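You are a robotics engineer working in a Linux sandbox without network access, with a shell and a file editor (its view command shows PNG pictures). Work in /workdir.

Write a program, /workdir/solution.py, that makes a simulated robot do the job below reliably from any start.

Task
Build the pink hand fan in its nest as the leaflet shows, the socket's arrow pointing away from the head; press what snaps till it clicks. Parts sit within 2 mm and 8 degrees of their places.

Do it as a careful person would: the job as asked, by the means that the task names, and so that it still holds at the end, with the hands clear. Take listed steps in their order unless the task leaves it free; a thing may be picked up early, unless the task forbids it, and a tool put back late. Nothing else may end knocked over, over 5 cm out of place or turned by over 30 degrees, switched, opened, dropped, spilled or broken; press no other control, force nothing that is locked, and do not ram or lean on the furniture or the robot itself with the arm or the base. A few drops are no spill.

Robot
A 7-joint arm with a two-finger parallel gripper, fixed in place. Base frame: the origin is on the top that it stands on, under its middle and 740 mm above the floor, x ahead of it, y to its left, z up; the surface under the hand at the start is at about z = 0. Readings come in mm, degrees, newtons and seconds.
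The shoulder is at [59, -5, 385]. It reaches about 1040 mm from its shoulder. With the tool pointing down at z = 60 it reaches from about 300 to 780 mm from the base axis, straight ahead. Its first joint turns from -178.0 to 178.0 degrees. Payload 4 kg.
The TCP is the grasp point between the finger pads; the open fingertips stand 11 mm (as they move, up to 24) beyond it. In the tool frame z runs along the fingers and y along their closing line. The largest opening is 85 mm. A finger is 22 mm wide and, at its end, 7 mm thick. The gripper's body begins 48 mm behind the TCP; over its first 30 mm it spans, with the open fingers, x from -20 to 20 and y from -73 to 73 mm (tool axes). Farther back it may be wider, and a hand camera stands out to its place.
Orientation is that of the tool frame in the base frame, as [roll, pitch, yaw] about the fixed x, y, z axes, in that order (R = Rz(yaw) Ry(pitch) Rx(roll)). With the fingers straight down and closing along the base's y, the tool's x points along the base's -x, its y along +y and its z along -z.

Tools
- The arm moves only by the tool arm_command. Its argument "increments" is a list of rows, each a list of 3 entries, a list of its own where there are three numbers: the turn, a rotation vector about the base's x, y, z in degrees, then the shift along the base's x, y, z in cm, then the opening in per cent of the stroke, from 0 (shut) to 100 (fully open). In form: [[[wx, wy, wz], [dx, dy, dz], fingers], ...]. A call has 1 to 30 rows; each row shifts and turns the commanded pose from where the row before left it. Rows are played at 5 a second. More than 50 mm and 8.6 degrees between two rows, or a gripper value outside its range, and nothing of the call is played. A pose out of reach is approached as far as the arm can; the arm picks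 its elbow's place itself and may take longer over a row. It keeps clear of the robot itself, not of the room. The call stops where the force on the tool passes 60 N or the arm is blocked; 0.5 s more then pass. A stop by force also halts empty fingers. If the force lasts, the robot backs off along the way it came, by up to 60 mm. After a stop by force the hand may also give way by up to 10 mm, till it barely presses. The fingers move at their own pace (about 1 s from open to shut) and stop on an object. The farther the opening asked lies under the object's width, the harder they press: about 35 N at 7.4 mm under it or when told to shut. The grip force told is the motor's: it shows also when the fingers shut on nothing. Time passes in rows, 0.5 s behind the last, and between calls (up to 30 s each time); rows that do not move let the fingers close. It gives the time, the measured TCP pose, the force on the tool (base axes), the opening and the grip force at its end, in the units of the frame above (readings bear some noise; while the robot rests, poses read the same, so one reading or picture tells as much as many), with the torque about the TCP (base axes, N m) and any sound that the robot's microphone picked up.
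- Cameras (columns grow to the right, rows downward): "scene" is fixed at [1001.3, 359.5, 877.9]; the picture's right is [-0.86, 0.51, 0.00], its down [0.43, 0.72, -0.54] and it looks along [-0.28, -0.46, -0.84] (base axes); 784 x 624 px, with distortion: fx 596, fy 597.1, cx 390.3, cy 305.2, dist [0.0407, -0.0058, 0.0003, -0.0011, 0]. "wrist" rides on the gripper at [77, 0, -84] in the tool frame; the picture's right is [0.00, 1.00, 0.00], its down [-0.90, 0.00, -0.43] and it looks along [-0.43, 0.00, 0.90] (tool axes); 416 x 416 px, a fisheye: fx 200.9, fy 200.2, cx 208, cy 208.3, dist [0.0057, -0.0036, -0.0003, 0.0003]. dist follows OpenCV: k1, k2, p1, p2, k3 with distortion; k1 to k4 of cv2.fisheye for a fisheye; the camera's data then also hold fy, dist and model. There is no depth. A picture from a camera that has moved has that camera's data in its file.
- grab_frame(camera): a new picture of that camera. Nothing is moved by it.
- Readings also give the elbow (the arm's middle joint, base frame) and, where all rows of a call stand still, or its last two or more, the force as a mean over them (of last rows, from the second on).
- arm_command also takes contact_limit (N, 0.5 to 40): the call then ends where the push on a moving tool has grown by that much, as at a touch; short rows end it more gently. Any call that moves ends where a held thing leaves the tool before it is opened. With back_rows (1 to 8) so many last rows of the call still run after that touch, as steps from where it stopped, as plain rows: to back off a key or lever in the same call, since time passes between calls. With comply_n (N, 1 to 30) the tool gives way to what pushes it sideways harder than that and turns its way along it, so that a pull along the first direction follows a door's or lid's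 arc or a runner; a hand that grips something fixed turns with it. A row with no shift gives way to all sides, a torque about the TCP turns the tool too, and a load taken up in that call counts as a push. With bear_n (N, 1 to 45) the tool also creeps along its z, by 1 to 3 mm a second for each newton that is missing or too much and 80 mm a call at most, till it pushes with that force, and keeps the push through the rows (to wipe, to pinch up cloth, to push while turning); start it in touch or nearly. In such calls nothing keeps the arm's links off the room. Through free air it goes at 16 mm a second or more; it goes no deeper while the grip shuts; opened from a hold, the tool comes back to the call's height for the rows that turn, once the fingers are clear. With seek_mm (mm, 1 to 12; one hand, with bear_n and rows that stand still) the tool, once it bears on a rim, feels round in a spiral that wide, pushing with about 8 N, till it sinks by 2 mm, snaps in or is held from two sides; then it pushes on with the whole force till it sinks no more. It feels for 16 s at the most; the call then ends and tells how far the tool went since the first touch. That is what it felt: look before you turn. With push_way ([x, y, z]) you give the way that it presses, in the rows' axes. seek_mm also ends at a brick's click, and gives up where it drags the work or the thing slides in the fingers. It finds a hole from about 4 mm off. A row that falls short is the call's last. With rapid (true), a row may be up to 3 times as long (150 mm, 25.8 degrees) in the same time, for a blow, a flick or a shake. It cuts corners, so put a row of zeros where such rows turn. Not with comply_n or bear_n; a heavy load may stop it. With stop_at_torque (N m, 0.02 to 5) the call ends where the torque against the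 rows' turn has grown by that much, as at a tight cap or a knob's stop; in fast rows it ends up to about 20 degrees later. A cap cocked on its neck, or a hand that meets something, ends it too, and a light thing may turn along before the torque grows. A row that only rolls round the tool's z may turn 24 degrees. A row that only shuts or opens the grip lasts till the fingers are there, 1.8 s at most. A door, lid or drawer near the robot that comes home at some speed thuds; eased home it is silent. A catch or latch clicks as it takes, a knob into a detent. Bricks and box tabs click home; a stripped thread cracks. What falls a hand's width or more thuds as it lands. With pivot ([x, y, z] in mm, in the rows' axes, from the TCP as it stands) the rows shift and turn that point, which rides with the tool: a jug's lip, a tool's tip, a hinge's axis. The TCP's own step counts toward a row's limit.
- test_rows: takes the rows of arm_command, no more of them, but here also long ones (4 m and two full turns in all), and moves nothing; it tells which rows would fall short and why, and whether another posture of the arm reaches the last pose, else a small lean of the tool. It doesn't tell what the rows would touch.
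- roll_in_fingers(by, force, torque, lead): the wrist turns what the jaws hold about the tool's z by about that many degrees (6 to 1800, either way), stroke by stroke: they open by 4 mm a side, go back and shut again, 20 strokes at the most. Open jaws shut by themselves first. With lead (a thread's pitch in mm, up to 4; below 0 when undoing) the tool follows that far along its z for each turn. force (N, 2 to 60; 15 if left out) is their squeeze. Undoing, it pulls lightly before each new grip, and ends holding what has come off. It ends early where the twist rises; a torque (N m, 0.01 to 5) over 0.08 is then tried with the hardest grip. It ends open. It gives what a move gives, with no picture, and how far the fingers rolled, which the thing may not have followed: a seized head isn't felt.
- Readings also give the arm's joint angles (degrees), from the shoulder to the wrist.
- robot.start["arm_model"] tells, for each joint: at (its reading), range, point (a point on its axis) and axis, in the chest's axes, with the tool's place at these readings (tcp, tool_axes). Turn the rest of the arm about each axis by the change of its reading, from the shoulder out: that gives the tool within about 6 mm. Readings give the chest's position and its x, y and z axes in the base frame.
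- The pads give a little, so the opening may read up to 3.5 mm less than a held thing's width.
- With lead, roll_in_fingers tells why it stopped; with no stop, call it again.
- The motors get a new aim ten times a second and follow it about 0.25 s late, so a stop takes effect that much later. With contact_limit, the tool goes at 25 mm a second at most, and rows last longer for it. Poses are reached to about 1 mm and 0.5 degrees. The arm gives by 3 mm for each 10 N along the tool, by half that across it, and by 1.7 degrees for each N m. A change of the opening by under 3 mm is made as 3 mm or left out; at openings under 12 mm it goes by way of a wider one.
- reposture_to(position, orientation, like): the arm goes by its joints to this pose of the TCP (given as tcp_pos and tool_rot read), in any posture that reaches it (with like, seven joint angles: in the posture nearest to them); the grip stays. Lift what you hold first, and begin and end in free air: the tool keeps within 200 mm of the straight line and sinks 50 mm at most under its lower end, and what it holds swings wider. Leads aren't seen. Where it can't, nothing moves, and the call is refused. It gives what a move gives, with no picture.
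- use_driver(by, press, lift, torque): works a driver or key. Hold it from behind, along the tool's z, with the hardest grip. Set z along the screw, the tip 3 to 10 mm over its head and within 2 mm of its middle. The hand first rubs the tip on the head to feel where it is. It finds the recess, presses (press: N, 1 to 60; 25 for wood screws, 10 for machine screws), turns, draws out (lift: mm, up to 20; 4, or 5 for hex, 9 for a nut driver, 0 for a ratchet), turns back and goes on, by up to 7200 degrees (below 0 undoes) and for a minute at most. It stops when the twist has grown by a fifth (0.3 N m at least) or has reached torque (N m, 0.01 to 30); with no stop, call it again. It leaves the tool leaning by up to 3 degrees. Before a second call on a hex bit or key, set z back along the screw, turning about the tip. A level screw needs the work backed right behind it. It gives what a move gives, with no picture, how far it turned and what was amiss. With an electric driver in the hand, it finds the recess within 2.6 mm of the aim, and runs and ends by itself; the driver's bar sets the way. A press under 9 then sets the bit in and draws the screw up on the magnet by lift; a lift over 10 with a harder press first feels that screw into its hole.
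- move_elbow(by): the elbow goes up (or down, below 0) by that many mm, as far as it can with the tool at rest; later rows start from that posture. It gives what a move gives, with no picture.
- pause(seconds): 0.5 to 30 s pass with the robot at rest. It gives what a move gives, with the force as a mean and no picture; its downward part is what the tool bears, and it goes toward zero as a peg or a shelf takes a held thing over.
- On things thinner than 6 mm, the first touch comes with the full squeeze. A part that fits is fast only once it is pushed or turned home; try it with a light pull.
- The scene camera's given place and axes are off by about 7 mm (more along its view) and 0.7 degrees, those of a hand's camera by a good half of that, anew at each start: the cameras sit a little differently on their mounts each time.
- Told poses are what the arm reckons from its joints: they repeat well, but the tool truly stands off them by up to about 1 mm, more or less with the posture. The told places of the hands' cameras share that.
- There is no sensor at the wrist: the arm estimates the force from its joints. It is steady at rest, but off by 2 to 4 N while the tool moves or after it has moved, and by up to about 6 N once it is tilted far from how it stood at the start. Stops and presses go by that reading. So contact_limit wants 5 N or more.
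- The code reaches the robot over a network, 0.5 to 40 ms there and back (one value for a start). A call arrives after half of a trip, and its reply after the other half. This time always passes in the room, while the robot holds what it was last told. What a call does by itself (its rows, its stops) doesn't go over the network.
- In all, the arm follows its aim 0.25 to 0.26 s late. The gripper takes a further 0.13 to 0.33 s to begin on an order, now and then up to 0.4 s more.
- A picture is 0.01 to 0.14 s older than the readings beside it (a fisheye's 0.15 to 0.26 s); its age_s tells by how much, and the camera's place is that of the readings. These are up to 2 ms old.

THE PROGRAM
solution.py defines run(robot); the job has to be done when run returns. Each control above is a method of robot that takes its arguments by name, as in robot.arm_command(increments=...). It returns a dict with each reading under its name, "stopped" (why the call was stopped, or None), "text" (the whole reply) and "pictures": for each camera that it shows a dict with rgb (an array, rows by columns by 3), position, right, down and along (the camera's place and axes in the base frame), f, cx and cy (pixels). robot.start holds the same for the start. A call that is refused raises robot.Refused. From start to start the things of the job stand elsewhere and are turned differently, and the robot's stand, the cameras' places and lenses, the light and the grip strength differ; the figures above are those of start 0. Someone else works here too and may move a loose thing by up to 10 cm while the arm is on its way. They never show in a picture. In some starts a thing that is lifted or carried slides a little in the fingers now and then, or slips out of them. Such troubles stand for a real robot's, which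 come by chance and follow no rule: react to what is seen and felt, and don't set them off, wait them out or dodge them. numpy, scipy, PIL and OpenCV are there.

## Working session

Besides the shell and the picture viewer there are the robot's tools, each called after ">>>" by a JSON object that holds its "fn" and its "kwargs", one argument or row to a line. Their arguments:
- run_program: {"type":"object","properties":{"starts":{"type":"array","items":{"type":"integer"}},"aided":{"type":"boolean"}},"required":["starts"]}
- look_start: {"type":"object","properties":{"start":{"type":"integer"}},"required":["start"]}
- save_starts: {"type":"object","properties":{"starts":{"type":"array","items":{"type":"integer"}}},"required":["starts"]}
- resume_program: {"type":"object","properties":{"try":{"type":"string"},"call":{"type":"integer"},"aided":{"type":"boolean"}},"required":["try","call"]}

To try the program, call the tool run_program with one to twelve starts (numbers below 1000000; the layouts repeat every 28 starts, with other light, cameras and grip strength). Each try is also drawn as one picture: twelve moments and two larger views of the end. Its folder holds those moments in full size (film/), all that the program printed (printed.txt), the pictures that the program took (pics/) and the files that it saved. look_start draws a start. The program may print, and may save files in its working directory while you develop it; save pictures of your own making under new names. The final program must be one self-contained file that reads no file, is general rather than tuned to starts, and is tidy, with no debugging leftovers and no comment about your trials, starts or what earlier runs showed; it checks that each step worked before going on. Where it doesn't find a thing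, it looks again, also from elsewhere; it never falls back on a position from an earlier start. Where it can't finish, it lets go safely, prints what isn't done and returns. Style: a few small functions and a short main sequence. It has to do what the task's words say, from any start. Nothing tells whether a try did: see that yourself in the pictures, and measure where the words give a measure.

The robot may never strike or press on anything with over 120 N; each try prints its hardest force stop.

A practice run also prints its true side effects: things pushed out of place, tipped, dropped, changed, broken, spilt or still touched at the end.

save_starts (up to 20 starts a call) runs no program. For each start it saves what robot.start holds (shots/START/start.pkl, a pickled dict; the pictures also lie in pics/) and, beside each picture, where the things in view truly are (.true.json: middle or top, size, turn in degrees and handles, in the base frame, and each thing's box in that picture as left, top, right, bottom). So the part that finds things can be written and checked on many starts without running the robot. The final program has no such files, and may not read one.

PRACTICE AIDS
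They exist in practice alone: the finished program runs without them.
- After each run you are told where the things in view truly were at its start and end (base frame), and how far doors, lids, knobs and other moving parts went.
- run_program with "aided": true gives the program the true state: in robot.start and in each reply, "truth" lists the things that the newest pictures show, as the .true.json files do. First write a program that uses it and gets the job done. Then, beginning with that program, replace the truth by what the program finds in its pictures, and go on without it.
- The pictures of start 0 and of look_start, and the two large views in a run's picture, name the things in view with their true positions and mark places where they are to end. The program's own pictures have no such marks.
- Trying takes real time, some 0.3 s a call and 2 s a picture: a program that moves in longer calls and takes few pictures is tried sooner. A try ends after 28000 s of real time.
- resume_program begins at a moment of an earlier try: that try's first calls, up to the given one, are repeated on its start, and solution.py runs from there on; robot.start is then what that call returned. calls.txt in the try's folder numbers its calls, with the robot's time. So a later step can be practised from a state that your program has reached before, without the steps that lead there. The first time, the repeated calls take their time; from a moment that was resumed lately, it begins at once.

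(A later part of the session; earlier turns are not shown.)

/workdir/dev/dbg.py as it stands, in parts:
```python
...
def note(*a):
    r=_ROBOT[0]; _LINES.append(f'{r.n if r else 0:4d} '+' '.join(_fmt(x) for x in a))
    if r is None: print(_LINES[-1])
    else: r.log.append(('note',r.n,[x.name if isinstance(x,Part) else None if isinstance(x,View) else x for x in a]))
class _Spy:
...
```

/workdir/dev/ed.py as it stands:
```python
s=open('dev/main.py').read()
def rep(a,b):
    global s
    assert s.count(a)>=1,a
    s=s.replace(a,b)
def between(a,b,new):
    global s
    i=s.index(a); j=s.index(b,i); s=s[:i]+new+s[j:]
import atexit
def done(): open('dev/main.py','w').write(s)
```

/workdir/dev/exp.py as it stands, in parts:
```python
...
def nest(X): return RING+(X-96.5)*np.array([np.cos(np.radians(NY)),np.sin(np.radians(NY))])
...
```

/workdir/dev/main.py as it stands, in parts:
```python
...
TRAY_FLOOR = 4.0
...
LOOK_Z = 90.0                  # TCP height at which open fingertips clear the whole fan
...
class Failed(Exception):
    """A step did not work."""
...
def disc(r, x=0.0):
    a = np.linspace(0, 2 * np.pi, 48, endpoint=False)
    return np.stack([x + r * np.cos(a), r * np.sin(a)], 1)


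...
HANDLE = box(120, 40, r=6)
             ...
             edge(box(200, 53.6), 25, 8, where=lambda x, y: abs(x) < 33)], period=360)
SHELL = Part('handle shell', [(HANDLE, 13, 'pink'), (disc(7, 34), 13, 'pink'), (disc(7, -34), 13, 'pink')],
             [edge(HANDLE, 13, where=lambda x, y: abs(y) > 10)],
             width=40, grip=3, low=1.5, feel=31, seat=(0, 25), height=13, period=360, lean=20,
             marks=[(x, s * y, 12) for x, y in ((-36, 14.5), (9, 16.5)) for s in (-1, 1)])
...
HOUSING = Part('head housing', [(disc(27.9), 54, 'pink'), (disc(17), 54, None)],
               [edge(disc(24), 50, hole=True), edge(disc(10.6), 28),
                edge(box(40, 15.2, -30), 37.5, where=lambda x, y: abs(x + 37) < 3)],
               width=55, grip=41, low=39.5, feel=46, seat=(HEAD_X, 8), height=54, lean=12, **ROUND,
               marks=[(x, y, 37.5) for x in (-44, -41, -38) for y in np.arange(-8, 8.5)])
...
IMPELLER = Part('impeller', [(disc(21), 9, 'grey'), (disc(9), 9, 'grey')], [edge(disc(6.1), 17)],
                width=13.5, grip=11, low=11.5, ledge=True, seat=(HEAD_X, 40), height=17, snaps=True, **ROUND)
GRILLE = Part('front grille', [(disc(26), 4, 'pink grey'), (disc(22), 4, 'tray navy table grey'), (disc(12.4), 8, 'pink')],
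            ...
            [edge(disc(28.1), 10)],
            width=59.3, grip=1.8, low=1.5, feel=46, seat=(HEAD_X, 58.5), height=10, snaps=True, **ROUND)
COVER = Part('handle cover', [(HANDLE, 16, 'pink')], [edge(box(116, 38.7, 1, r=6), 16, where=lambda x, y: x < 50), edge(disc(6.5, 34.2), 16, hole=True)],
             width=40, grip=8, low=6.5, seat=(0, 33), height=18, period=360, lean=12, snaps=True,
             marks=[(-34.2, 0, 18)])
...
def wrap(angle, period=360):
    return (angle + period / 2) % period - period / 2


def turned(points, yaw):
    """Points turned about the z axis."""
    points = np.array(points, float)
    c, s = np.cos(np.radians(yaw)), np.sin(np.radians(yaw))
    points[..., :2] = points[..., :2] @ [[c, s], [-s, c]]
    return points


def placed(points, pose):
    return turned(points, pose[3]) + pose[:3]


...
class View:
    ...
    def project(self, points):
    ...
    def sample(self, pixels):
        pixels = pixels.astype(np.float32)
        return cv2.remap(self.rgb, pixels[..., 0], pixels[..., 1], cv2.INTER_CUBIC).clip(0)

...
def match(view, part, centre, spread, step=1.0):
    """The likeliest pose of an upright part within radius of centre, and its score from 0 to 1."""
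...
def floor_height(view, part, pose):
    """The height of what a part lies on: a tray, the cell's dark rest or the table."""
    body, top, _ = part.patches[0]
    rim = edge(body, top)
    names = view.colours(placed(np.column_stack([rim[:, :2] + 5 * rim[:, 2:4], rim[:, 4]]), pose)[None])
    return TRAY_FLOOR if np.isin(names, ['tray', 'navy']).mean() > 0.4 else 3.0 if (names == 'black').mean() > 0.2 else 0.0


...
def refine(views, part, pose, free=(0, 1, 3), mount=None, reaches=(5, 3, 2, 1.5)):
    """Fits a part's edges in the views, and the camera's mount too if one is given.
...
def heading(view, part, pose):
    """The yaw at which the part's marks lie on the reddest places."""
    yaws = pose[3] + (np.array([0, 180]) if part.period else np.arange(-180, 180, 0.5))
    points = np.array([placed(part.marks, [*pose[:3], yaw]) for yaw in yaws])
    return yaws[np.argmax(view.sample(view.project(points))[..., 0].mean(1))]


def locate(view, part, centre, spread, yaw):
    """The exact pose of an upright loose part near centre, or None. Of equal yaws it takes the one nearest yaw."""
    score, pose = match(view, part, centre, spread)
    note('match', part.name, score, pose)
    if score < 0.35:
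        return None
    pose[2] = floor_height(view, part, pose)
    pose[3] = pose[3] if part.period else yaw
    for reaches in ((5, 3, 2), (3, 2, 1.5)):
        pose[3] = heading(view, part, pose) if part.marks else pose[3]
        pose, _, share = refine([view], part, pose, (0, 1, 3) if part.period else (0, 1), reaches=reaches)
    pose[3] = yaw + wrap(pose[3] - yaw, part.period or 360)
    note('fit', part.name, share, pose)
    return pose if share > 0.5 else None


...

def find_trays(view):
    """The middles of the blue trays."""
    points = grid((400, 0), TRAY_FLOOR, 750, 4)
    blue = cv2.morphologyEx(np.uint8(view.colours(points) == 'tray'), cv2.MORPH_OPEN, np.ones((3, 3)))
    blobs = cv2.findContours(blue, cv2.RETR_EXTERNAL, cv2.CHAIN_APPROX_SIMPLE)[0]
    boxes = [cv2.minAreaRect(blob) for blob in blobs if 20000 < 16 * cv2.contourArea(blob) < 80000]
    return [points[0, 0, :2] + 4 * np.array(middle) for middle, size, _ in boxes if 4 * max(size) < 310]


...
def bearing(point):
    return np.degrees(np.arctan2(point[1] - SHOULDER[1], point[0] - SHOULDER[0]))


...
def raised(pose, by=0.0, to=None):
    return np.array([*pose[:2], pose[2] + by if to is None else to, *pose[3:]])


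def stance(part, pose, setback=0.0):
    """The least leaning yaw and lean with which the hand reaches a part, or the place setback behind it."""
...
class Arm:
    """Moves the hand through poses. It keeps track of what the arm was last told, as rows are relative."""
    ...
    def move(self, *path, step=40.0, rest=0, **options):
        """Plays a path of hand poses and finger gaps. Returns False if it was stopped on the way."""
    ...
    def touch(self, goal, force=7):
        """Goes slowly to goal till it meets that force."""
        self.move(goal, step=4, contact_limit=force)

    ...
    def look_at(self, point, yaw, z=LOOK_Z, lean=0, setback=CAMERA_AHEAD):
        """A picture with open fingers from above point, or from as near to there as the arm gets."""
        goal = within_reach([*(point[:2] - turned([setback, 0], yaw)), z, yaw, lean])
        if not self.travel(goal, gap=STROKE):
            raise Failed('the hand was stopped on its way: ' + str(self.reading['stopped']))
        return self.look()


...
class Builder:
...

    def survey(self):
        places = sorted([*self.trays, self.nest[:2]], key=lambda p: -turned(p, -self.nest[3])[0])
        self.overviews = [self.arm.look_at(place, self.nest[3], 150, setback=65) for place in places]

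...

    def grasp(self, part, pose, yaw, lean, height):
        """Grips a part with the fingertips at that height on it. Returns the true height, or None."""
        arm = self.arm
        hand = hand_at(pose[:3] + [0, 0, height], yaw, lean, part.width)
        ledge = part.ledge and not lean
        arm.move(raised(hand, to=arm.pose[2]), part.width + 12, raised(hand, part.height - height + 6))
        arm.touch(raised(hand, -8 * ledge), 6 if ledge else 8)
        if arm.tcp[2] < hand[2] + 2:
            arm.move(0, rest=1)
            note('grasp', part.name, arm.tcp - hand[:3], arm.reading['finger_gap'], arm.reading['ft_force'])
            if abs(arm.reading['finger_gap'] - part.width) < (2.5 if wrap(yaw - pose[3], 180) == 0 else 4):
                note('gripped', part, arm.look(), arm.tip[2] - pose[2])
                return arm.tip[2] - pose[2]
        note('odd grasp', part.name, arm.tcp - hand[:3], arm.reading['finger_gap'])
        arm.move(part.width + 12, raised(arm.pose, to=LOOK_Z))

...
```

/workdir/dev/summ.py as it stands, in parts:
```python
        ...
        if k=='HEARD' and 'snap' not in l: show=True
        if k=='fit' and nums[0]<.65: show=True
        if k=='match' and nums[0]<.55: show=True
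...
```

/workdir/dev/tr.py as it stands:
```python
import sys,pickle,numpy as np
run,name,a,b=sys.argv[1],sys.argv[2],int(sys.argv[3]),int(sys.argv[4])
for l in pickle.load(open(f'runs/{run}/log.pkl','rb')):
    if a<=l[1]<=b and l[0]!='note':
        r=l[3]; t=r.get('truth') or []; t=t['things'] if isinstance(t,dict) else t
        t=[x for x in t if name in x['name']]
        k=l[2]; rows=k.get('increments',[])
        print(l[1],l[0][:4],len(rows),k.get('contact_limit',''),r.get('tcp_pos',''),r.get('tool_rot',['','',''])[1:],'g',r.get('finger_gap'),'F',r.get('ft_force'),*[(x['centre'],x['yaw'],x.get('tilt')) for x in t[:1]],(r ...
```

```bash
cd /workdir && cat > /tmp/e.py <<'E'
exec(open('dev/ed.py').read())
rep("[(HANDLE, 13, 'pink'), (disc(7, 34), 13, 'pink'), (disc(7, -34), 13, 'pink')]","[(HANDLE, 13, 'pink')]")
rep("width=59.3, grip=1.8, low=1.5","width=59.3, grip=3.5, low=3")
rep("width=13.5, grip=11, low=11.5","width=13.5, grip=8.5, low=9.5")
between("def locate(","def find_trays",'''def has_hole(view, pose):
    """Tells the cover from the shell, which has the same outline."""
    red = view.sample(view.project(placed([[[34, 0, 15], [-34, 0, 15]]], pose)))[0, :, 0]
    return red.min() < 0.45 * red.max()


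def locate(view, part, centre, spread, yaw, step=1.0):
    """How well an upright loose part shows near centre, from 0 to 1, and its exact pose.

    Of the yaws at which the part looks the same, it takes the one nearest yaw.
    """
    score, pose = match(view, part, centre, spread, step)
    if score < 0.4:
        return 0.0, pose
    pose[2:] = floor_height(view, part, pose), pose[3] if part.period else yaw
    for reaches in ((5, 3, 2), (3, 2, 1.5)):
        pose[3] = heading(view, part, pose) if part.marks else pose[3]
        pose, _, share = refine([view], part, pose, (0, 1, 3) if part.period else (0, 1), reaches=reaches)
    pose[3] = yaw + wrap(pose[3] - yaw, part.period or 360)
    if part in (SHELL, COVER) and has_hole(view, pose) != (part is COVER):
        return 0.0, pose
    return score * share, pose


def candidates(views, part, need):
    """Poses in overview pictures that look like the part, the likeliest first."""
    found = [locate(view, part, view.origin[:2] + offset, 62, 0, 1.25)
             for view, offset in product(views, product((-120, 0, 120), repeat=2))]
    poses = []
    for quality, pose in sorted(found, key=lambda f: -f[0]):
        if quality > need and all(np.linalg.norm(pose[:2] - other[:2]) > 15 for other in poses):
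            note('candidate', part.name, quality, pose)
            poses.append(pose)
    return poses[:3]


''')
between("    def survey(self):","    def grasp(self",'''    def survey(self, z, turn):
        places = sorted([*self.trays, self.nest[:2]], key=lambda p: -turned(p, -self.nest[3])[0])
        yaw = self.nest[3] - turn * np.sign(wrap(self.nest[3] - bearing(self.nest)))
        self.overviews = [self.arm.look_at(place, yaw, z, setback=65) for place in places]

    def inspect(self, part, guess, need):
        """Looks closely at the place where a part should be. Returns its pose, or None."""
        for _ in range(3):
            guess = np.array([*guess[:2], TRAY_FLOOR, self.lie + wrap(guess[3] - self.lie, 180) * bool(part.period)])
            try:
                yaw, lean = stance(part, guess, part.setback)
                view = self.arm.look_at(guess, yaw, LOOK_Z + 10 * (part is HOUSING), lean,
                                        part.setback - 24 * np.sin(np.radians(lean)))
            except Failed as trouble:
                note('odd', trouble)
                return None
            quality, pose = locate(view, part, guess, 35, self.lie)
            note('fit', part.name, quality, pose)
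            if quality < need:
                return None
            if np.linalg.norm(pose[:2] - guess[:2]) < 15:
                return pose
            guess = pose

    def guesses(self, part, hint):
        """Places to look for a part, each with how well it has to show there. Takes new overviews as needed."""
        if hint is not None:
            yield hint, 0.5
        yield from ((pose, 0.5) for pose in candidates(self.overviews, part, 0.42))
        for z, turn, need in ((150, 0, 0.5), (190, 25, 0.35)):
            self.survey(z, turn)
            yield from ((pose, need) for pose in candidates(self.overviews, part, need - 0.08))

    def find(self, part, hint):
        for guess, need in self.guesses(part, hint):
            pose = self.inspect(part, guess, need)
            if pose is not None:
                self.lie = pose[3]
                return pose
        raise Failed(f'the {part.name} was not found')

''')
done()
E
python /tmp/e.py; sed -i "s/if k=='fit' and nums\[0\]<.65/if k=='fit' and nums[0]<.56/" dev/summ.py; cat dev/main.py dev/dbg.py > solution.py; python -c "import ast;ast.parse(open('solution.py').read())"
```

```text
(no output)
```

>>> {"fn": "run_program", "kwargs": {
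  "starts": [1,4,5,8,11,12,13,14,15,16],
  "aided": true
}}

```text
start 1: the program ran to its end; ended at 409 s after 242 calls; force stops 0; side effects: none; picture: runs/021_start1/film.png
truly, at the start (base frame, mm): ribbed handle shell middle [638.0, -277.0, 11.0], turned 88.0 degrees; charging socket block middle [635.0, -387.0, 14.0], turned 88.0 degrees; fan battery cell middle [457.0, -39.0, 9.0], turned 95.0 degrees; switch board middle [572.0, -230.0, 10.0], turned 88.0 degrees; head housing middle [665.0, 207.0, 31.0], turned 66.0 degrees; small motor middle [717.0, 287.0, 19.0], turned 66.0 degrees; front grille middle [541.0, 248.0, 8.0], turned 66.0 degrees; cell clip middle [570.0, -300.0, 11.0], turned 88.0 degrees; button cap middle [568.0, -370.0, 10.0], turned 88.0 degrees; loose impeller middle [652.0, 302.0, 12.0], turned 66.0 degrees; display cap middle [602.0, 223.0, 8.0], turned 66.0 degrees; front ring middle [575.0, 331.0, 9.0], turned 66.0 degrees; handle cover middle [505.0, -298.0, 13.0], turned 88.0 degrees; hand fan leaflet middle [302.0, -122.0, 133.0], turned 84.0 degrees; handle parts tray middle [573.0, -300.0, 7.0], turned 88.0 degrees
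truly, at the end (base frame, mm): ribbed handle shell middle [616.0, -62.0, 32.0], turned 90.0 degrees; head housing middle [615.0, 23.0, 35.0], turned 90.0 degrees; front grille middle [615.0, 33.0, 62.0], turned 90.0 degrees; button cap middle [616.0, -27.0, 47.0], turned 91.0 degrees; loose impeller middle [615.0, 33.0, 49.0], turned 90.0 degrees; display cap middle [615.0, 33.0, 65.0], turned 90.0 degrees; front ring middle [615.0, 33.0, 63.0], turned 91.0 degrees; handle cover middle [616.0, -62.0, 42.0], turned 90.0 degrees; handle parts tray middle [573.0, -300.0, 7.0], turned 88.0 degrees; hand fan leaflet middle [302.0, -122.0, 133.0], turned 84.0 degrees; head parts tray middle [619.0, 263.0, 7.0], turned 66.0 degrees
The fan is built.

start 4: the program ran to its end; ended at 454 s after 284 calls; force stops 0; side effects: none; picture: runs/021_start4/film.png
truly, at the start (base frame, mm): ribbed handle shell middle [703.0, -137.0, 11.0], turned -173.0 degrees; charging socket block middle [812.0, -123.0, 14.0], turned -173.0 degrees; fan battery cell middle [463.0, -392.0, 9.0], turned 160.0 degrees; switch board middle [667.0, -210.0, 10.0], turned -173.0 degrees; head housing middle [228.0, -192.0, 31.0], turned -156.0 degrees; small motor middle [135.0, -216.0, 19.0], turned -156.0 degrees; front grille middle [291.0, -306.0, 8.0], turned -156.0 degrees; cell clip middle [736.0, -201.0, 11.0], turned -173.0 degrees; button cap middle [806.0, -193.0, 10.0], turned -173.0 degrees; loose impeller middle [173.0, -271.0, 12.0], turned -156.0 degrees; display cap middle [263.0, -247.0, 8.0], turned -156.0 degrees; front ring middle [210.0, -345.0, 9.0], turned -156.0 degrees; handle cover middle [744.0, -266.0, 13.0], turned -173.0 degrees;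 handle parts tray middle [736.0, -199.0, 7.0], turned -173.0 degrees
truly, at the end (base frame, mm): ribbed handle shell middle [513.0, -235.0, 32.0], turned 180.0 degrees; head housing middle [426.0, -235.0, 35.0], turned 179.0 degrees; front grille middle [417.0, -234.0, 62.0], turned 178.0 degrees; button cap middle [478.0, -235.0, 47.0], turned 180.0 degrees; loose impeller middle [417.0, -235.0, 49.0], turned 179.0 degrees; display cap middle [417.0, -234.0, 65.0], turned -178.0 degrees; front ring middle [417.0, -235.0, 63.0], turned 179.0 degrees; handle cover middle [513.0, -235.0, 42.0], turned 180.0 degrees; handle parts tray middle [736.0, -199.0, 7.0], turned -173.0 degrees; hand fan leaflet middle [451.0, -531.0, 133.0], turned 179.0 degrees; head parts tray middle [224.0, -265.0, 7.0], turned -156.0 degrees
The fan is built.

start 5: the program ran to its end; ended at 427 s after 266 calls; force stops 0; side effects: none; picture: runs/021_start5/film.png
truly, at the start (base frame, mm): ribbed handle shell middle [683.0, -316.0, 11.0], turned 89.0 degrees; charging socket block middle [682.0, -426.0, 14.0], turned 89.0 degrees; fan battery cell middle [505.0, -94.0, 9.0], turned 87.0 degrees; switch board middle [615.0, -271.0, 10.0], turned 89.0 degrees; head housing middle [672.0, 157.0, 31.0], turned 89.0 degrees; small motor middle [688.0, 252.0, 19.0], turned 89.0 degrees; front grille middle [541.0, 147.0, 8.0], turned 89.0 degrees; cell clip middle [614.0, -341.0, 11.0], turned 89.0 degrees; button cap middle [614.0, -411.0, 10.0], turned 89.0 degrees; loose impeller middle [623.0, 240.0, 12.0], turned 89.0 degrees; display cap middle [606.0, 148.0, 8.0], turned 89.0 degrees; front ring middle [540.0, 237.0, 9.0], turned 89.0 degrees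; handle cover middle [549.0, -340.0, 13.0], turned 89.0 degrees; head parts tray middle [607.0, 191.0, 7.0], turned 89.0 degrees; boxed wrist strap middle [336.0, 297.0, 14.0], turned 89.0 degrees; boxed wrist strap middle [334.0, 246.0, 14.0], turned 90.0 degrees
truly, at the end (base frame, mm): ribbed handle shell middle [666.0, -113.0, 32.0], turned 90.0 degrees; head housing middle [665.0, -26.0, 35.0], turned 90.0 degrees; front grille middle [664.0, -17.0, 62.0], turned 89.0 degrees; button cap middle [666.0, -79.0, 47.0], turned 90.0 degrees; loose impeller middle [665.0, -16.0, 49.0], turned 89.0 degrees; display cap middle [664.0, -17.0, 65.0], turned 90.0 degrees; front ring middle [665.0, -17.0, 63.0], turned 89.0 degrees; handle cover middle [666.0, -113.0, 42.0], turned 90.0 degrees; handle parts tray middle [617.0, -341.0, 7.0], turned 89.0 degrees; hand fan leaflet middle [364.0, -81.0, 133.0], turned 91.0 degrees; head parts tray middle [607.0, 191.0, 7.0], turned 89.0 degrees
The fan is built.

start 8: the program ran to its end; ended at 417 s after 254 calls; force stops 0; side effects: none; picture: runs/021_start8/film.png
truly, at the start (base frame, mm): ribbed handle shell middle [682.0, -317.0, 11.0], turned 89.0 degrees; charging socket block middle [680.0, -427.0, 14.0], turned 89.0 degrees; fan battery cell middle [533.0, -40.0, 9.0], turned 78.0 degrees; switch board middle [614.0, -271.0, 10.0], turned 89.0 degrees; head housing middle [747.0, 159.0, 31.0], turned 96.0 degrees; small motor middle [752.0, 255.0, 19.0], turned 96.0 degrees; front grille middle [619.0, 133.0, 8.0], turned 96.0 degrees; cell clip middle [613.0, -341.0, 11.0], turned 89.0 degrees; button cap middle [612.0, -411.0, 10.0], turned 89.0 degrees; loose impeller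 middle [689.0, 235.0, 12.0], turned 96.0 degrees; display cap middle [683.0, 142.0, 8.0], turned 96.0 degrees; front ring middle [607.0, 222.0, 9.0], turned 96.0 degrees; handle cover middle [548.0, -340.0, 13.0], turned 89.0 degrees; hand fan leaflet middle [375.0, -55.0, 133.0], turned 88.0 degrees; handle parts tray middle [616.0, -341.0, 7.0], turned 89.0 degrees
truly, at the end (base frame, mm): ribbed handle shell middle [665.0, -113.0, 32.0], turned 90.0 degrees; head housing middle [665.0, -26.0, 35.0], turned 90.0 degrees; front grille middle [664.0, -18.0, 62.0], turned 90.0 degrees; button cap middle [665.0, -79.0, 47.0], turned 90.0 degrees; loose impeller middle [665.0, -17.0, 49.0], turned 91.0 degrees; display cap middle [664.0, -18.0, 65.0], turned 89.0 degrees; front ring middle [665.0, -17.0, 63.0], turned 89.0 degrees; handle cover middle [665.0, -113.0, 42.0], turned 90.0 degrees; handle parts tray middle [616.0, -341.0, 7.0], turned 89.0 degrees; hand fan leaflet middle [375.0, -55.0, 133.0], turned 88.0 degrees; head parts tray middle [679.0, 185.0, 7.0], turned 96.0 degrees
The fan is built.

start 11: the program ran to its end; ended at 429 s after 260 calls; force stops 0; side effects: none; picture: runs/021_start11/film.png
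truly, at the start (base frame, mm): ribbed handle shell middle [718.0, -268.0, 11.0], turned 90.0 degrees; charging socket block middle [719.0, -378.0, 14.0], turned 90.0 degrees; fan battery cell middle [559.0, 22.0, 9.0], turned 114.0 degrees; switch board middle [650.0, -224.0, 10.0], turned 90.0 degrees; head housing middle [765.0, 208.0, 31.0], turned 112.0 degrees; small motor middle [743.0, 302.0, 19.0], turned 112.0 degrees; front grille middle [649.0, 148.0, 8.0], turned 112.0 degrees; cell clip middle [651.0, -294.0, 11.0], turned 90.0 degrees; button cap middle [651.0, -364.0, 10.0], turned 90.0 degrees; loose impeller middle [687.0, 265.0, 12.0], turned 112.0 degrees; display cap middle [708.0, 174.0, 8.0], turned 112.0 degrees; front ring middle [612.0, 230.0, 9.0], turned 112.0 degrees; handle cover middle [586.0, -294.0, 13.0], turned 90.0 degrees; handle parts tray middle [654.0, -294.0, 7.0], turned 90.0 degrees; hand fan leaflet middle [407.0, 41.0, 133.0], turned 88.0 degrees
truly, at the end (base frame, mm): ribbed handle shell middle [715.0, -63.0, 32.0], turned 90.0 degrees; head housing middle [715.0, 24.0, 35.0], turned 91.0 degrees; front grille middle [714.0, 33.0, 62.0], turned 90.0 degrees; button cap middle [714.0, -29.0, 47.0], turned 91.0 degrees; loose impeller middle [714.0, 33.0, 49.0], turned 89.0 degrees; display cap middle [714.0, 33.0, 65.0], turned 91.0 degrees; front ring middle [714.0, 33.0, 63.0], turned 89.0 degrees; handle cover middle [715.0, -63.0, 42.0], turned 90.0 degrees; handle parts tray middle [654.0, -294.0, 7.0], turned 90.0 degrees; hand fan leaflet middle [407.0, 41.0, 133.0], turned 88.0 degrees; head parts tray middle [692.0, 214.0, 7.0], turned 112.0 degrees
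The fan is built.

start 12: the program ran to its end; ended at 436 s after 263 calls; force stops 0; side effects: none; picture: runs/021_start12/film.png
truly, at the start (base frame, mm): ribbed handle shell middle [738.0, -272.0, 11.0], turned 83.0 degrees; charging socket block middle [726.0, -381.0, 14.0], turned 83.0 degrees; fan battery cell middle [564.0, -44.0, 9.0], turned 73.0 degrees; switch board middle [676.0, -220.0, 10.0], turned 83.0 degrees; head housing middle [771.0, 242.0, 31.0], turned 99.0 degrees; small motor middle [770.0, 338.0, 19.0], turned 99.0 degrees; front grille middle [645.0, 208.0, 8.0], turned 99.0 degrees; cell clip middle [668.0, -289.0, 11.0], turned 83.0 degrees; button cap middle [660.0, -359.0, 10.0], turned 83.0 degrees; loose impeller middle [708.0, 314.0, 12.0], turned 99.0 degrees; display cap middle [708.0, 221.0, 8.0], turned 99.0 degrees; front ring middle [627.0, 297.0, 9.0], turned 99.0 degrees; handle cover middle [603.0, -282.0, 13.0], turned 83.0 degrees; hand fan leaflet middle [414.0, -61.0, 133.0], turned 86.0 degrees; head parts tray middle [701.0, 263.0, 7.0], turned 99.0 degrees; boxed wrist strap middle [384.0, 296.0, 14.0], turned 90.0 degrees
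truly, at the end (base frame, mm): ribbed handle shell middle [715.0, -63.0, 32.0], turned 90.0 degrees; head housing middle [715.0, 23.0, 35.0], turned 91.0 degrees; front grille middle [714.0, 32.0, 62.0], turned 91.0 degrees; button cap middle [715.0, -28.0, 47.0], turned 90.0 degrees; loose impeller middle [715.0, 33.0, 49.0], turned 90.0 degrees; display cap middle [714.0, 32.0, 65.0], turned 90.0 degrees; front ring middle [715.0, 33.0, 63.0], turned 90.0 degrees; handle cover middle [715.0, -62.0, 44.0], turned 90.0 degrees; handle parts tray middle [671.0, -289.0, 7.0], turned 83.0 degrees; hand fan leaflet middle [414.0, -61.0, 133.0], turned 86.0 degrees; head parts tray middle [701.0, 263.0, 7.0], turned 99.0 degrees
Not done, as the handle cover did not go in. Still to fit: handle cover

start 13: the program ran to its end; ended at 425 s after 260 calls; force stops 0; side effects: none; picture: runs/021_start13/film.png
truly, at the start (base frame, mm): ribbed handle shell middle [704.0, -220.0, 11.0], turned 92.0 degrees; charging socket block middle [708.0, -330.0, 14.0], turned 92.0 degrees; fan battery cell middle [562.0, -43.0, 12.0], turned 90.0 degrees; switch board middle [635.0, -177.0, 10.0], turned 92.0 degrees; head housing middle [706.0, 249.0, 31.0], turned 72.0 degrees; small motor middle [749.0, 334.0, 19.0], turned 72.0 degrees; front grille middle [578.0, 278.0, 8.0], turned 72.0 degrees; cell clip middle [637.0, -247.0, 11.0], turned 92.0 degrees; button cap middle [640.0, -317.0, 10.0], turned 92.0 degrees; loose impeller middle [683.0, 342.0, 12.0], turned 72.0 degrees; display cap middle [640.0, 259.0, 8.0], turned 72.0 degrees; front ring middle [603.0, 364.0, 9.0], turned 72.0 degrees; handle cover middle [572.0, -250.0, 13.0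], turned 92.0 degrees; hand fan leaflet middle [383.0, 15.0, 133.0], turned 89.0 degrees; handle parts tray middle [640.0, -247.0, 7.0], turned 92.0 degrees
truly, at the end (base frame, mm): ribbed handle shell middle [665.0, -12.0, 32.0], turned 90.0 degrees; head housing middle [665.0, 75.0, 35.0], turned 90.0 degrees; front grille middle [665.0, 84.0, 62.0], turned 90.0 degrees; button cap middle [666.0, 23.0, 47.0], turned 90.0 degrees; loose impeller middle [665.0, 84.0, 49.0], turned 91.0 degrees; display cap middle [665.0, 84.0, 65.0], turned 91.0 degrees; front ring middle [665.0, 84.0, 63.0], turned 90.0 degrees; handle cover middle [665.0, -12.0, 42.0], turned 90.0 degrees; handle parts tray middle [640.0, -247.0, 7.0], turned 92.0 degrees; hand fan leaflet middle [383.0, 15.0, 133.0], turned 89.0 degrees; head parts tray middle [654.0, 300.0, 7.0], turned 72.0 degrees
The fan is built.

start 14: the program crashed; ended at 133 s after 78 calls; force stops 0; side effects: none; picture: runs/021_start14/film.png
truly, at the start (base frame, mm): ribbed handle shell middle [732.0, -326.0, 11.0], turned 90.0 degrees; charging socket block middle [731.0, -436.0, 14.0], turned 90.0 degrees; fan battery cell middle [612.0, -139.0, 12.0], turned 90.0 degrees; switch board middle [664.0, -280.0, 10.0], turned 90.0 degrees; head housing middle [763.0, 157.0, 31.0], turned 76.0 degrees; small motor middle [801.0, 245.0, 19.0], turned 76.0 degrees; front grille middle [634.0, 177.0, 8.0], turned 76.0 degrees; cell clip middle [664.0, -350.0, 11.0], turned 90.0 degrees; button cap middle [663.0, -420.0, 10.0], turned 90.0 degrees; loose impeller middle [735.0, 249.0, 12.0], turned 76.0 degrees; display cap middle [698.0, 163.0, 8.0], turned 76.0 degrees; front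 ring middle [654.0, 265.0, 9.0], turned 76.0 degrees; handle cover middle [599.0, -350.0, 13.0], turned 90.0 degrees; boxed wrist strap middle [384.0, 246.0, 14.0], turned 90.0 degrees; boxed wrist strap middle [313.0, 246.0, 14.0], turned 90.0 degrees; hand fan leaflet middle [398.0, -176.0, 133.0], turned 85.0 degrees
truly, at the end (base frame, mm): ribbed handle shell middle [716.0, -113.0, 32.0], turned 90.0 degrees; charging socket block middle [609.0, -449.0, 14.0], turned 91.0 degrees; fan battery cell middle [612.0, -139.0, 12.0], turned 90.0 degrees; switch board middle [664.0, -280.0, 10.0], turned 90.0 degrees; head housing middle [763.0, 157.0, 31.0], turned 76.0 degrees; small motor middle [801.0, 245.0, 19.0], turned 76.0 degrees; front grille middle [634.0, 177.0, 8.0], turned 76.0 degrees; cell clip middle [664.0, -350.0, 11.0], turned 90.0 degrees; button cap middle [663.0, -420.0, 10.0], turned 90.0 degrees; loose impeller middle [735.0, 249.0, 12.0], turned 76.0 degrees; display cap middle [698.0, 163.0, 8.0], turned 76.0 degrees; front ring middle [654.0, 265.0, 9.0], turned 76.0 degrees; handle cover middle [622.0, -290.0, 13.0], turned 87.0 degrees; handle parts tray middle [667.0, -350.0, 7.0], turned 90.0 degrees; hand fan leaflet middle [398.0, -176.0, 133.0], turned 85.0 degrees
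Not done, as the socket block could not be taken. Still to fit: socket block, battery cell, cell clip, switch board, button cap, head housing, motor, impeller, front grille, display cap, front ring, handle cover
Traceback (most recent call last):
  File "solution.py", line 847, in run
    open('log.txt','w').write('\n'.join(_LINES)+'\n'); _pickle.dump(r.log,open('log.pkl','wb'))
                                                       ~~~~~~~~~~~~^^^^^^^^^^^^^^^^^^^^^^^^^^^^
_pickle.PicklingError: Can't pickle <class '<run_path>.Failed'>: import of module '<run_path>' failed

start 15: the program ran to its end; ended at 339 s after 190 calls; force stops 0; side effects: none; picture: runs/021_start15/film.png
truly, at the start (base frame, mm): ribbed handle shell middle [708.0, -319.0, 11.0], turned 86.0 degrees; charging socket block middle [701.0, -428.0, 14.0], turned 86.0 degrees; fan battery cell middle [520.0, -33.0, 9.0], turned 77.0 degrees; switch board middle [644.0, -269.0, 10.0], turned 86.0 degrees; head housing middle [772.0, 187.0, 31.0], turned 108.0 degrees; small motor middle [756.0, 281.0, 19.0], turned 108.0 degrees; front grille middle [653.0, 134.0, 8.0], turned 108.0 degrees; cell clip middle [639.0, -339.0, 11.0], turned 86.0 degrees; button cap middle [634.0, -409.0, 10.0], turned 86.0 degrees; loose impeller middle [699.0, 249.0, 12.0], turned 108.0 degrees; display cap middle [714.0, 156.0, 8.0], turned 108.0 degrees; front ring middle [621.0, 218.0, 9.0], turned 108.0 degrees; handle cover middle [574.0, -334.0, 13.0], turned 86.0 degrees; boxed wrist strap middle [336.0, 297.0, 14.0], turned 89.0 degrees; boxed wrist strap middle [334.0, 246.0, 14.0], turned 90.0 degrees; boxed wrist strap middle [336.0, 349.0, 14.0], turned 88.0 degrees
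truly, at the end (base frame, mm): ribbed handle shell middle [665.0, -113.0, 32.0], turned 90.0 degrees; charging socket block middle [665.0, -167.0, 37.0], turned 90.0 degrees; fan battery cell middle [665.0, -127.0, 36.0], turned 91.0 degrees; switch board middle [666.0, -78.0, 40.0], turned 90.0 degrees; head housing middle [665.0, -27.0, 35.0], turned 91.0 degrees; front grille middle [653.0, 134.0, 8.0], turned 108.0 degrees; cell clip middle [665.0, -127.0, 40.0], turned 90.0 degrees; button cap middle [666.0, -78.0, 47.0], turned 90.0 degrees; loose impeller middle [663.0, -19.0, 63.0], turned 95.0 degrees; display cap middle [714.0, 156.0, 8.0], turned 108.0 degrees; front ring middle [621.0, 218.0, 9.0], turned 108.0 degrees; handle cover middle [574.0, -334.0, 13.0], turned 86.0 degrees; head parts tray middle [700.0, 197.0, 7.0], turned 108.0 degrees; hand fan leaflet middle [376.0, -17.0, 133.0], turned 87.0 degrees; handle parts tray middle [642.0, -339.0, 7.0], turned 86.0 degrees
Not done, as the impeller did not go in. Still to fit: impeller, front grille, display cap, front ring, handle cover

start 16: the program ran to its end; ended at 443 s after 274 calls; force stops 0; side effects: none; picture: runs/021_start16/film.png
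truly, at the start (base frame, mm): ribbed handle shell middle [680.0, -223.0, 11.0], turned 90.0 degrees; charging socket block middle [680.0, -333.0, 14.0], turned 90.0 degrees; fan battery cell middle [585.0, 76.0, 9.0], turned 94.0 degrees; switch board middle [612.0, -178.0, 10.0], turned 90.0 degrees; head housing middle [775.0, 234.0, 31.0], turned 94.0 degrees; small motor middle [784.0, 329.0, 19.0], turned 94.0 degrees; front grille middle [646.0, 213.0, 8.0], turned 94.0 degrees; cell clip middle [612.0, -248.0, 11.0], turned 90.0 degrees; button cap middle [612.0, -318.0, 10.0], turned 90.0 degrees; loose impeller middle [720.0, 312.0, 12.0], turned 94.0 degrees; display cap middle [711.0, 219.0, 8.0], turned 94.0 degrees; front ring middle [637.0, 303.0, 9.0], turned 94.0 degrees; handle cover middle [547.0, -248.0, 13.0], turned 90.0 degrees; hand fan leaflet middle [371.0, 60.0, 133.0], turned 93.0 degrees; boxed wrist strap middle [334.0, 346.0, 14.0], turned 90.0 degrees; head parts tray middle [708.0, 262.0, 7.0], turned 94.0 degrees
truly, at the end (base frame, mm): ribbed handle shell middle [666.0, -13.0, 32.0], turned 90.0 degrees; head housing middle [665.0, 74.0, 35.0], turned 90.0 degrees; front grille middle [666.0, 83.0, 62.0], turned 90.0 degrees; button cap middle [666.0, 21.0, 47.0], turned 90.0 degrees; loose impeller middle [665.0, 83.0, 49.0], turned 89.0 degrees; display cap middle [666.0, 83.0, 65.0], turned 89.0 degrees; front ring middle [665.0, 83.0, 63.0], turned 89.0 degrees; handle cover middle [666.0, -13.0, 42.0], turned 90.0 degrees; handle parts tray middle [615.0, -248.0, 7.0], turned 90.0 degrees; hand fan leaflet middle [371.0, 60.0, 133.0], turned 93.0 degrees; head parts tray middle [708.0, 262.0, 7.0], turned 94.0 degrees
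The fan is built.
```

```bash
cd /workdir && sed -i 's/\[x.name if isinstance(x,Part) else None if isinstance(x,View) else x for x in a\]/[x.name if isinstance(x,Part) else None if isinstance(x,View) else str(x) if isinstance(x,Exception) else x for x in a]/' dev/dbg.py; python dev/summ.py 021 9 | cut -c1-150; mv runs/021_start14/log.pkl /tmp/; python dev/slide.py 021
```

```text
== runs/021_start1 grasps 15 cpu 27 The fan is built.
   185 check front grille [-1.04 1.17 0.00 0.00] 0.42
   196 push display cap [1.02 0.11 1.21] False
   209 grasp front ring [0.93 0.23 3.44] 56.40 [-2.00 1.30 7.20]
   209 odd grasp front ring [0.93 0.23 3.44] 56.40
   235 touch handle cover [0.04 0.12 8.20]
   236 odd seek ['time: 400.9'] []
   236 odd sought handle cover [0.44 -0.28 1.60]
   241 check handle cover [-1.62 -0.54 0.00 -0.55] 0.85
== runs/021_start11 grasps 15 cpu 26 The fan is built.
   86 fit cell clip 0.38 [612.8 -69.57 3.00 90.66]
   221 push display cap [0.98 0.29 0.91] False
== runs/021_start12 grasps 15 cpu 26 Not done, as the handle cover did not go in. Still to fit: handle cove
   113 check switch board [-0.49 0.07 0.00 0.07] 0.42
   176 fit impeller 0.35 [708.1 314.6 4.00 100.4]
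   215 check front grille [-0.39 0.84 0.00 0.00] 0.38
   226 push display cap [0.79 0.29 1.31] False
   259 touch handle cover [0.80 0.39 8.40]
   260 odd seek ['time: 432.2'] []
   260 odd sought handle cover [-0.30 1.79 9.10]
== runs/021_start13 grasps 15 cpu 28 The fan is built.
   138 touch head housing [-0.15 -0.09 5.64]
   139 STOP stopped in row 3: it sank and bears again, or is held from two sides; the commanded pose is now the measured one
   139 odd seek ['time: 228.3'] []
   139 odd sought head housing [0.25 0.61 -0.76]
   209 check front grille [0.43 1.09 0.00 0.00] 0.38
   220 push display cap [0.19 0.37 0.91] False
   238 touch front ring [0.39 0.27 2.83]
   253 touch handle cover [0.07 -0.59 8.20]
   254 STOP stopped in row 3: it sank and bears again, or is held from two sides; the commanded pose is now the measured one
== runs/021_start14 grasps 6 cpu 14 Not done, as the socket block could not be taken. Still to fit: socket
   52 odd grasp socket block [0.58 1.04 8.51] 31.90
   54 STOP stopped in row 4: the arm was blocked (hand on something outside); the commanded pose is now the measured one
   54 odd the hand was stopped on its way: stopped in row 4: the arm was blocked (hand on something outside); the commanded pose is now the measured o
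   56 fit socket block 0.00 [763.8 -410.3 0.00 90.00]
   66 odd grasp socket block [0.60 0.69 6.91] 31.90
   71 odd grasp socket block [2.46 1.05 13.11] 31.90
   76 odd grasp socket block [0.39 1.16 10.11] 31.90
== runs/021_start15 grasps 11 cpu 17 Not done, as the impeller did not go in. Still to fit: impeller, front
   137 touch head housing [0.38 1.23 5.95]
   138 STOP stopped in row 3: it sank and bears again, or is held from two sides; the commanded pose is now the measured one
   138 odd seek ['time: 232.3'] []
   138 odd sought head housing [-2.12 6.53 2.65]
   143 pressed head housing -5.17 -6.87
   146 check head housing [2.25 0.64 0.00 0.00] 0.45
   167 touch motor [-0.09 0.79 2.60]
   168 odd seek ['time: 299.4'] []
   168 odd sought motor [0.91 4.69 0.20]
== runs/021_start16 grasps 17 cpu 27 The fan is built.
   177 fit impeller 0.33 [693.0 262.4 4.00 94.97]
   179 fit impeller 0.00 [692.7 277.2 0.00 0.00]
   229 push display cap [0.49 0.03 1.40] False
   242 odd grasp front ring [0.65 0.21 2.94] 56.80
== runs/021_start4 grasps 18 cpu 28 The fan is built.
   222 check front grille [0.44 0.94 0.00 0.00] 0.38
   227 odd grasp display cap [0.17 -0.20 -0.23] 0.00
   230 fit display cap 0.00 None
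   232 fit display cap 0.00 None
   283 check handle cover [-1.68 -0.04 0.00 -0.16] 0.84
== runs/021_start5 grasps 16 cpu 26 The fan is built.
   73 STOP stopped in row 4: the held thing left the tool; the commanded pose is now the measured one
   79 odd grasp battery cell [1.06 0.27 3.98] 29.60
   170 touch motor [0.18 0.09 5.80]
   171 STOP stopped in row 3: it sank and bears again, or is held from two sides; the commanded pose is now the measured one
   171 odd seek ['time: 273.4'] []
   171 odd sought motor [-2.72 0.59 -1.90]
   223 push display cap [0.78 -0.51 1.20] False
   242 push front ring [-0.02 0.19 -12.27] False
   265 check handle cover [-2.07 -0.23 0.00 0.02] 0.84
== runs/021_start8 grasps 15 cpu 27 The fan is built.
   207 check front grille [0.90 0.40 0.00 0.00] 0.41
   247 touch handle cover [0.57 -0.68 7.20]
   248 STOP stopped in row 3: it sank and bears again, or is held from two sides; the commanded pose is now the measured one
   248 odd seek ['time: 409.2'] []
   248 odd sought handle cover [-1.53 -1.08 1.80]
   253 check handle cover [-2.32 1.12 0.00 0.25] 0.84
021_start1 13 #12 @218 front ring [0.4, 1.8, -0.1, 1.0, 0.0]
021_start11 15
021_start12 15 #15 @257 handle cover [0.3, -0.3, -5.3, 1.0, 0.0]
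021_start13 15 #8 @136 head housing [0.6, -0.1, 0.8, 3.0, 0.0]Traceback (most recent call last):
  File "/workdir/dev/slide.py", line 14, in <module>
    L=load(run+'/log.pkl'); R={l[1]:l[3] for l in L if l[0]=='arm_command'}; g=None; out=[]; k=0
  File "/workdir/dev/vis.py", line 2, in load
    def load(f): return pickle.load(open(f,'rb'))
                                    ~~~~^^^^^^^^
FileNotFoundError: [Errno 2] No such file or directory: 'runs/021_start14/log.pkl'
```

```bash
cd /workdir && sed -i 's/for run in sorted(glob.glob(f.runs\/{sys.argv\[1\]}\*.)):$/for run in sorted(os.path.dirname(f) for f in glob.glob(f"runs\/{sys.argv[1]}*\/log.pkl")):/' dev/slide.py; python dev/slide.py 021 | tail -5; grep -v candidate runs/021_start15/log.txt | tail -32 | cut -c1-110; python dev/tr.py 021_start15 housing 131 146 | grep arm_ | cut -c1-150
```

```text
021_start15 11
021_start16 15
021_start4 16
021_start5 15 #4 @73 battery cell [0.5, 25.0, -52.9, 159.0, -18.0] DROP z9.0 tilt172
021_start8 15
 136 held head housing <view> 41.35
 137 touch head housing [0.38 1.23 5.95]
 138 STOP stopped in row 3: it sank and bears again, or is held from two sides; the commanded pose is now the 
 138 odd seek ['time: 232.3'] []
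 138 odd sought head housing [-2.12 6.53 2.65]
 143 pressed head housing -5.17 -6.87
 146 check head housing [2.25 0.64 0.00 0.00] 0.45
 148 fit motor 0.92 [755.8 281.0 4.00 110.2]
 148 free place [682.8 194.0 4.00] 36.76
 151 grasp motor [-0.21 -0.39 -1.37] 15.60 [-0.10 -0.90 1.90]
 152 gripped motor <view> 8.77
 154 carried motor None 15.60
 159 fit motor 0.94 [683.1 194.3 4.00 110.2]
 162 grasp motor [0.22 -0.13 0.35] 16.10 [0.10 0.00 0.80]
 163 gripped motor <view> 18.35
 165 carried motor None 16.10
 166 held motor <view> 18.35
 167 touch motor [-0.09 0.79 2.60]
 168 odd seek ['time: 299.4'] []
 168 odd sought motor [0.91 4.69 0.20]
 173 pressed motor 2.40 2.40
 176 check motor [0.08 0.00 0.00 0.00] 0.31
 178 fit impeller 0.80 [698.1 247.9 4.00 110.2]
 181 grasp impeller [-0.03 -0.49 0.21] 13.70 [0.60 -0.50 2.20]
 182 gripped impeller <view> 8.72
 184 carried impeller None 13.70
 185 held impeller <view> 8.72
 186 touch impeller [0.81 -0.41 27.20]
 187 STOP stopped in row 3: it sank and bears again, or is held from two sides; the commanded pose is now the 
 187 odd seek ['time: 334.9'] []
 187 odd sought impeller [-3.19 -5.11 20.40]
cpu 17
131 arm_ 5 8 [767.4, 196.2, 64.5] [4.1, 155.2] g 67.2 F [-0.2, 0.4, 1.9] ([772.0, 187.0, 31.0], 108.0, 0)  
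132 arm_ 2  [767.5, 196.2, 64.9] [4.2, 155.2] g 55.2 F [-0.4, 0.5, 2.0] ([772.0, 186.0, 31.0], 108.0, 0)  
134 arm_ 4  [767.1, 196.4, 106.7] [4.2, 155.2] g 55.2 F [-1.0, 0.0, -0.4] ([771.0, 187.0, 73.0], 108.0, 0)  
135 arm_ 13  [663.1, -15.5, 106.4] [3.9, 135.4] g 55.2 F [0.4, -0.3, -0.5] ([664.0, -26.0, 73.0], 89.0, 0)  
137 arm_ 12 7 [663.7, -14.7, 74.9] [3.9, 135.4] g 55.2 F [-0.6, 0.7, 0.7] ([665.0, -26.0, 42.0], 88.0, 4) stopped in row 11: the force on the tool 
138 arm_ 3  [661.2, -9.4, 71.6] [3.4, 136.8] g 55.2 F [-1.0, -1.0, 1.2] ([663.0, -23.0, 40.0], 87.0, 10) stopped in row 3: it sank and bears agai 
139 arm_ 2  [661.3, -9.3, 71.6] [3.4, 136.8] g 59.3 F [-0.8, -0.8, 0.9] ([664.0, -23.0, 39.0], 85.0, 8)  
140 arm_ 3  [662.0, -9.0, 101.2] [3.5, 136.7] g 59.3 F [0.5, -1.1, 0.7] ([665.0, -23.0, 39.0], 85.0, 8)  
141 arm_ 6  [664.4, -16.9, 98.0] [-0.3, 136.7] g 46.1 F [-0.5, 0.2, -0.7] ([665.0, -23.0, 39.0], 85.0, 8)  
142 arm_ 6 7 [665.8, -16.8, 78.1] [0.3, 136.7] g 46.3 F [-0.2, -0.2, 4.4] ([667.0, -23.0, 40.0], 85.0, 11)  
143 arm_ 4 10 [668.9, -15.6, 76.4] [1.0, 136.7] g 46.3 F [-0.6, -0.7, 1.6] ([669.0, -22.0, 42.0], 93.0, 17) stopped in row 4: the force on the tool  
144 arm_ 1  [668.5, -15.6, 102.8] [0.9, 136.7] g 46.1 F [-1.2, -1.5, 0.9] ([665.0, -24.0, 39.0], 96.0, 8)  
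145 arm_ 12  [663.8, -94.1, 99.4] [-0.3, 90.4] g 85.2 F [-0.9, 0.9, 0.2] ([665.0, -24.0, 39.0], 96.0, 8)  
```

```bash
cd /workdir && for s in 1 8 11 16; do grep -h "held head\|held handle cover\|touch head\|touch handle cover\|held motor\|touch motor\|held switch\|touch switch\|calibrated" runs/021_start$s/log.txt | cut -c1-70 | tr '\n' '|'; echo; done
cat > dev/scan.py <<'E'

def run(robot):
    arm=Arm(robot); arm.gap=0; base=arm.pose.copy(); base[4]=round(base[4]); base[2]=SEATZ
    out=[]
    arm.move(raised(base,UP),rest=2)
    for d in OFFS:
        h=base+[*turned(d[:2],YAW),0,d[2],0]
        arm.move(raised(h,UP),rest=3)
        arm.touch(raised(h,DOWN),5)
        e=turned(arm.tcp-base[:3],-YAW)
        out.append(f'{d}: {e[0]:.1f} {e[1]:.1f} {wrap(arm.reading["tool_rot"][2]-base[3]):.1f} z {e[2]:.1f}')
        arm.move(raised(arm.pose,to=base[2]+UP))
    print(' | '.join(out))
E
```

```text
  13 calibrated [615.2 -63.12 0.00 89.71] [0.24 -0.20 -0.11 1.73 6.94 |  97 held switch board <view> 4.00|  98 touch switch board [0.16 -0.08 0.30]| 125 held head housing <view> 41.04| 126 touch head housing [0.51 0.12 0.21]| 143 held motor <view> 17.45| 144 touch motor [-0.38 0.51 -0.50]| 234 held handle cover <view> 7.37| 235 touch handle cover [0.04 0.12 8.20]|
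  13 calibrated [664.4 -113.0 0.00 89.92] [-0.02 0.33 -0.05 1.86 -4.29| 108 held switch board <view> 4.50| 109 touch switch board [0.11 0.52 -0.30]| 136 held head housing <view> 40.89| 137 touch head housing [0.47 -0.29 0.07]| 165 held motor <view> 17.85| 166 touch motor [-0.16 -0.30 -0.60]| 246 held handle cover <view> 7.67| 247 touch handle cover [0.57 -0.68 7.20]|
  13 calibrated [714.4 -62.97 0.00 90.01] [-0.44 0.44 -0.28 1.44 2.59 | 110 held switch board <view> 4.50| 111 touch switch board [0.56 0.30 0.00]| 139 held head housing <view> 41.84| 140 touch head housing [0.58 -0.35 -0.33]| 168 held motor <view> 18.65| 169 touch motor [-0.02 0.29 -0.30]| 253 held handle cover <view> 7.97| 254 touch handle cover [-0.26 0.10 1.70]|
  13 calibrated [665.9 -14.45 0.00 90.28] [0.13 0.25 -0.02 0.66 -0.70 |  97 held switch board <view> 4.20|  98 touch switch board [-0.09 0.47 -0.00]| 126 held head housing <view> 40.79| 127 touch head housing [-0.22 -0.70 0.16]| 155 held motor <view> 18.75| 156 touch motor [-0.11 0.03 -0.80]| 267 held handle cover <view> 7.87| 268 touch handle cover [-0.87 0.27 1.60]|
```

```bash
cd /workdir && (cat dev/main.py; echo "def note(*a): pass"; echo "YAW=90.0; SEATZ=8+41.84+tip_length(55); UP=10; DOWN=2; OFFS=[(x,0,0) for x in np.arange(-2,2.1,.5).tolist()]+[(0,x,0) for x in np.arange(-2,2.1,.5).tolist()]+[(0,0,x) for x in (-4,-3,-2,-1,1,2,3,4)]"; cat dev/scan.py) > solution.py
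```

```text
(no output)
```

>>> {"fn": "resume_program", "kwargs": {
  "try": "021_start11",
  "call": 139,
  "aided": true
}}

```text
start 11: the program ran to its end; ended at 315 s after 79 calls; force stops 0; side effects: hf barrel is still touched; picture: runs/022_start11/film.png
truly, at the start (base frame, mm): ribbed handle shell middle [718.0, -268.0, 11.0], turned 90.0 degrees; charging socket block middle [719.0, -378.0, 14.0], turned 90.0 degrees; fan battery cell middle [559.0, 22.0, 9.0], turned 114.0 degrees; switch board middle [650.0, -224.0, 10.0], turned 90.0 degrees; head housing middle [765.0, 208.0, 31.0], turned 112.0 degrees; small motor middle [743.0, 302.0, 19.0], turned 112.0 degrees; front grille middle [649.0, 148.0, 8.0], turned 112.0 degrees; cell clip middle [651.0, -294.0, 11.0], turned 90.0 degrees; button cap middle [651.0, -364.0, 10.0], turned 90.0 degrees; loose impeller middle [687.0, 265.0, 12.0], turned 112.0 degrees; display cap middle [708.0, 174.0, 8.0], turned 112.0 degrees; front ring middle [612.0, 230.0, 9.0], turned 112.0 degrees; handle cover middle [586.0, -294.0, 13.0], turned 90.0 degrees; handle parts tray middle [654.0, -294.0, 7.0], turned 90.0 degrees; hand fan leaflet middle [407.0, 41.0, 133.0], turned 88.0 degrees
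truly, at the end (base frame, mm): ribbed handle shell middle [715.0, -63.0, 32.0], turned 90.0 degrees; charging socket block middle [715.0, -116.0, 37.0], turned 90.0 degrees; fan battery cell middle [715.0, -77.0, 36.0], turned 90.0 degrees; switch board middle [715.0, -29.0, 40.0], turned 90.0 degrees; head housing middle [716.0, 22.0, 45.0], turned 97.0 degrees; small motor middle [743.0, 302.0, 19.0], turned 112.0 degrees; front grille middle [649.0, 148.0, 8.0], turned 112.0 degrees; cell clip middle [715.0, -77.0, 40.0], turned 90.0 degrees; button cap middle [715.0, -29.0, 47.0], turned 91.0 degrees; loose impeller middle [687.0, 265.0, 12.0], turned 112.0 degrees; display cap middle [708.0, 174.0, 8.0], turned 112.0 degrees; front ring middle [612.0, 230.0, 9.0], turned 112.0 degrees; handle cover middle [586.0, -294.0, 13.0], turned 90.0 degrees; head parts tray middle [692.0, 214.0, 7.0], turned 112.0 degrees; hand fan leaflet middle [407.0, 41.0, 133.0], turned 88.0 degrees; handle parts tray middle [654.0, -294.0, 7.0], turned 90.0 degrees
(-2.0, 0, 0): -1.1 -0.5 0.0 z 2.4 | (-1.5, 0, 0): -0.9 -0.5 0.1 z 2.1 | (-1.0, 0, 0): -0.4 0.1 0.0 z 7.9 | (-0.5, 0, 0): -0.6 -0.5 0.0 z 1.4 | (0.0, 0, 0): 0.1 -0.3 0.1 z 1.9 | (0.5, 0, 0): 0.9 -0.2 0.1 z 2.4 | (1.0, 0, 0): 1.0 -0.5 0.0 z 2.2 | (1.5, 0, 0): 1.1 -0.3 0.1 z 2.5 | (2.0, 0, 0): 2.4 -0.4 0.0 z 7.5 | (0, -2.0, 0): 0.1 -2.1 0.0 z 7.3 | (0, -1.5, 0): 0.0 -1.8 0.0 z 7.1 | (0, -1.0, 0): 0.3 -0.7 0.0 z 2.8 | (0, -0.5, 0): 0.1 -0.5 0.0 z 2.4 | (0, 0.0, 0): -0.2 -0.6 0.0 z 2.9 | (0, 0.5, 0): -0.3 -0.3 0.0 z 2.3 | (0, 1.0, 0): 0.2 0.1 0.1 z 7.2 | (0, 1.5, 0): -0.2 0.8 0.0 z 7.1 | (0, 2.0, 0): 0.5 1.1 0.0 z 6.8 | (0, 0, -4): -0.4 -0.0 -4.0 z 6.7 | (0, 0, -3): 0.6 0.0 -3.3 z 2.0 | (0, 0, -2): 0.4 -0.8 -2.3 z 6.2 | (0, 0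, -1): 0.5 -0.3 -0.9 z 6.0 | (0, 0, 1): 0.4 0.0 1.1 z 5.7 | (0, 0, 2): 0.5 -0.5 2.0 z 5.8 | (0, 0, 3): 0.9 0.0 3.0 z 5.7 | (0, 0, 4): 0.1 0.0 4.0 z 6.1
```

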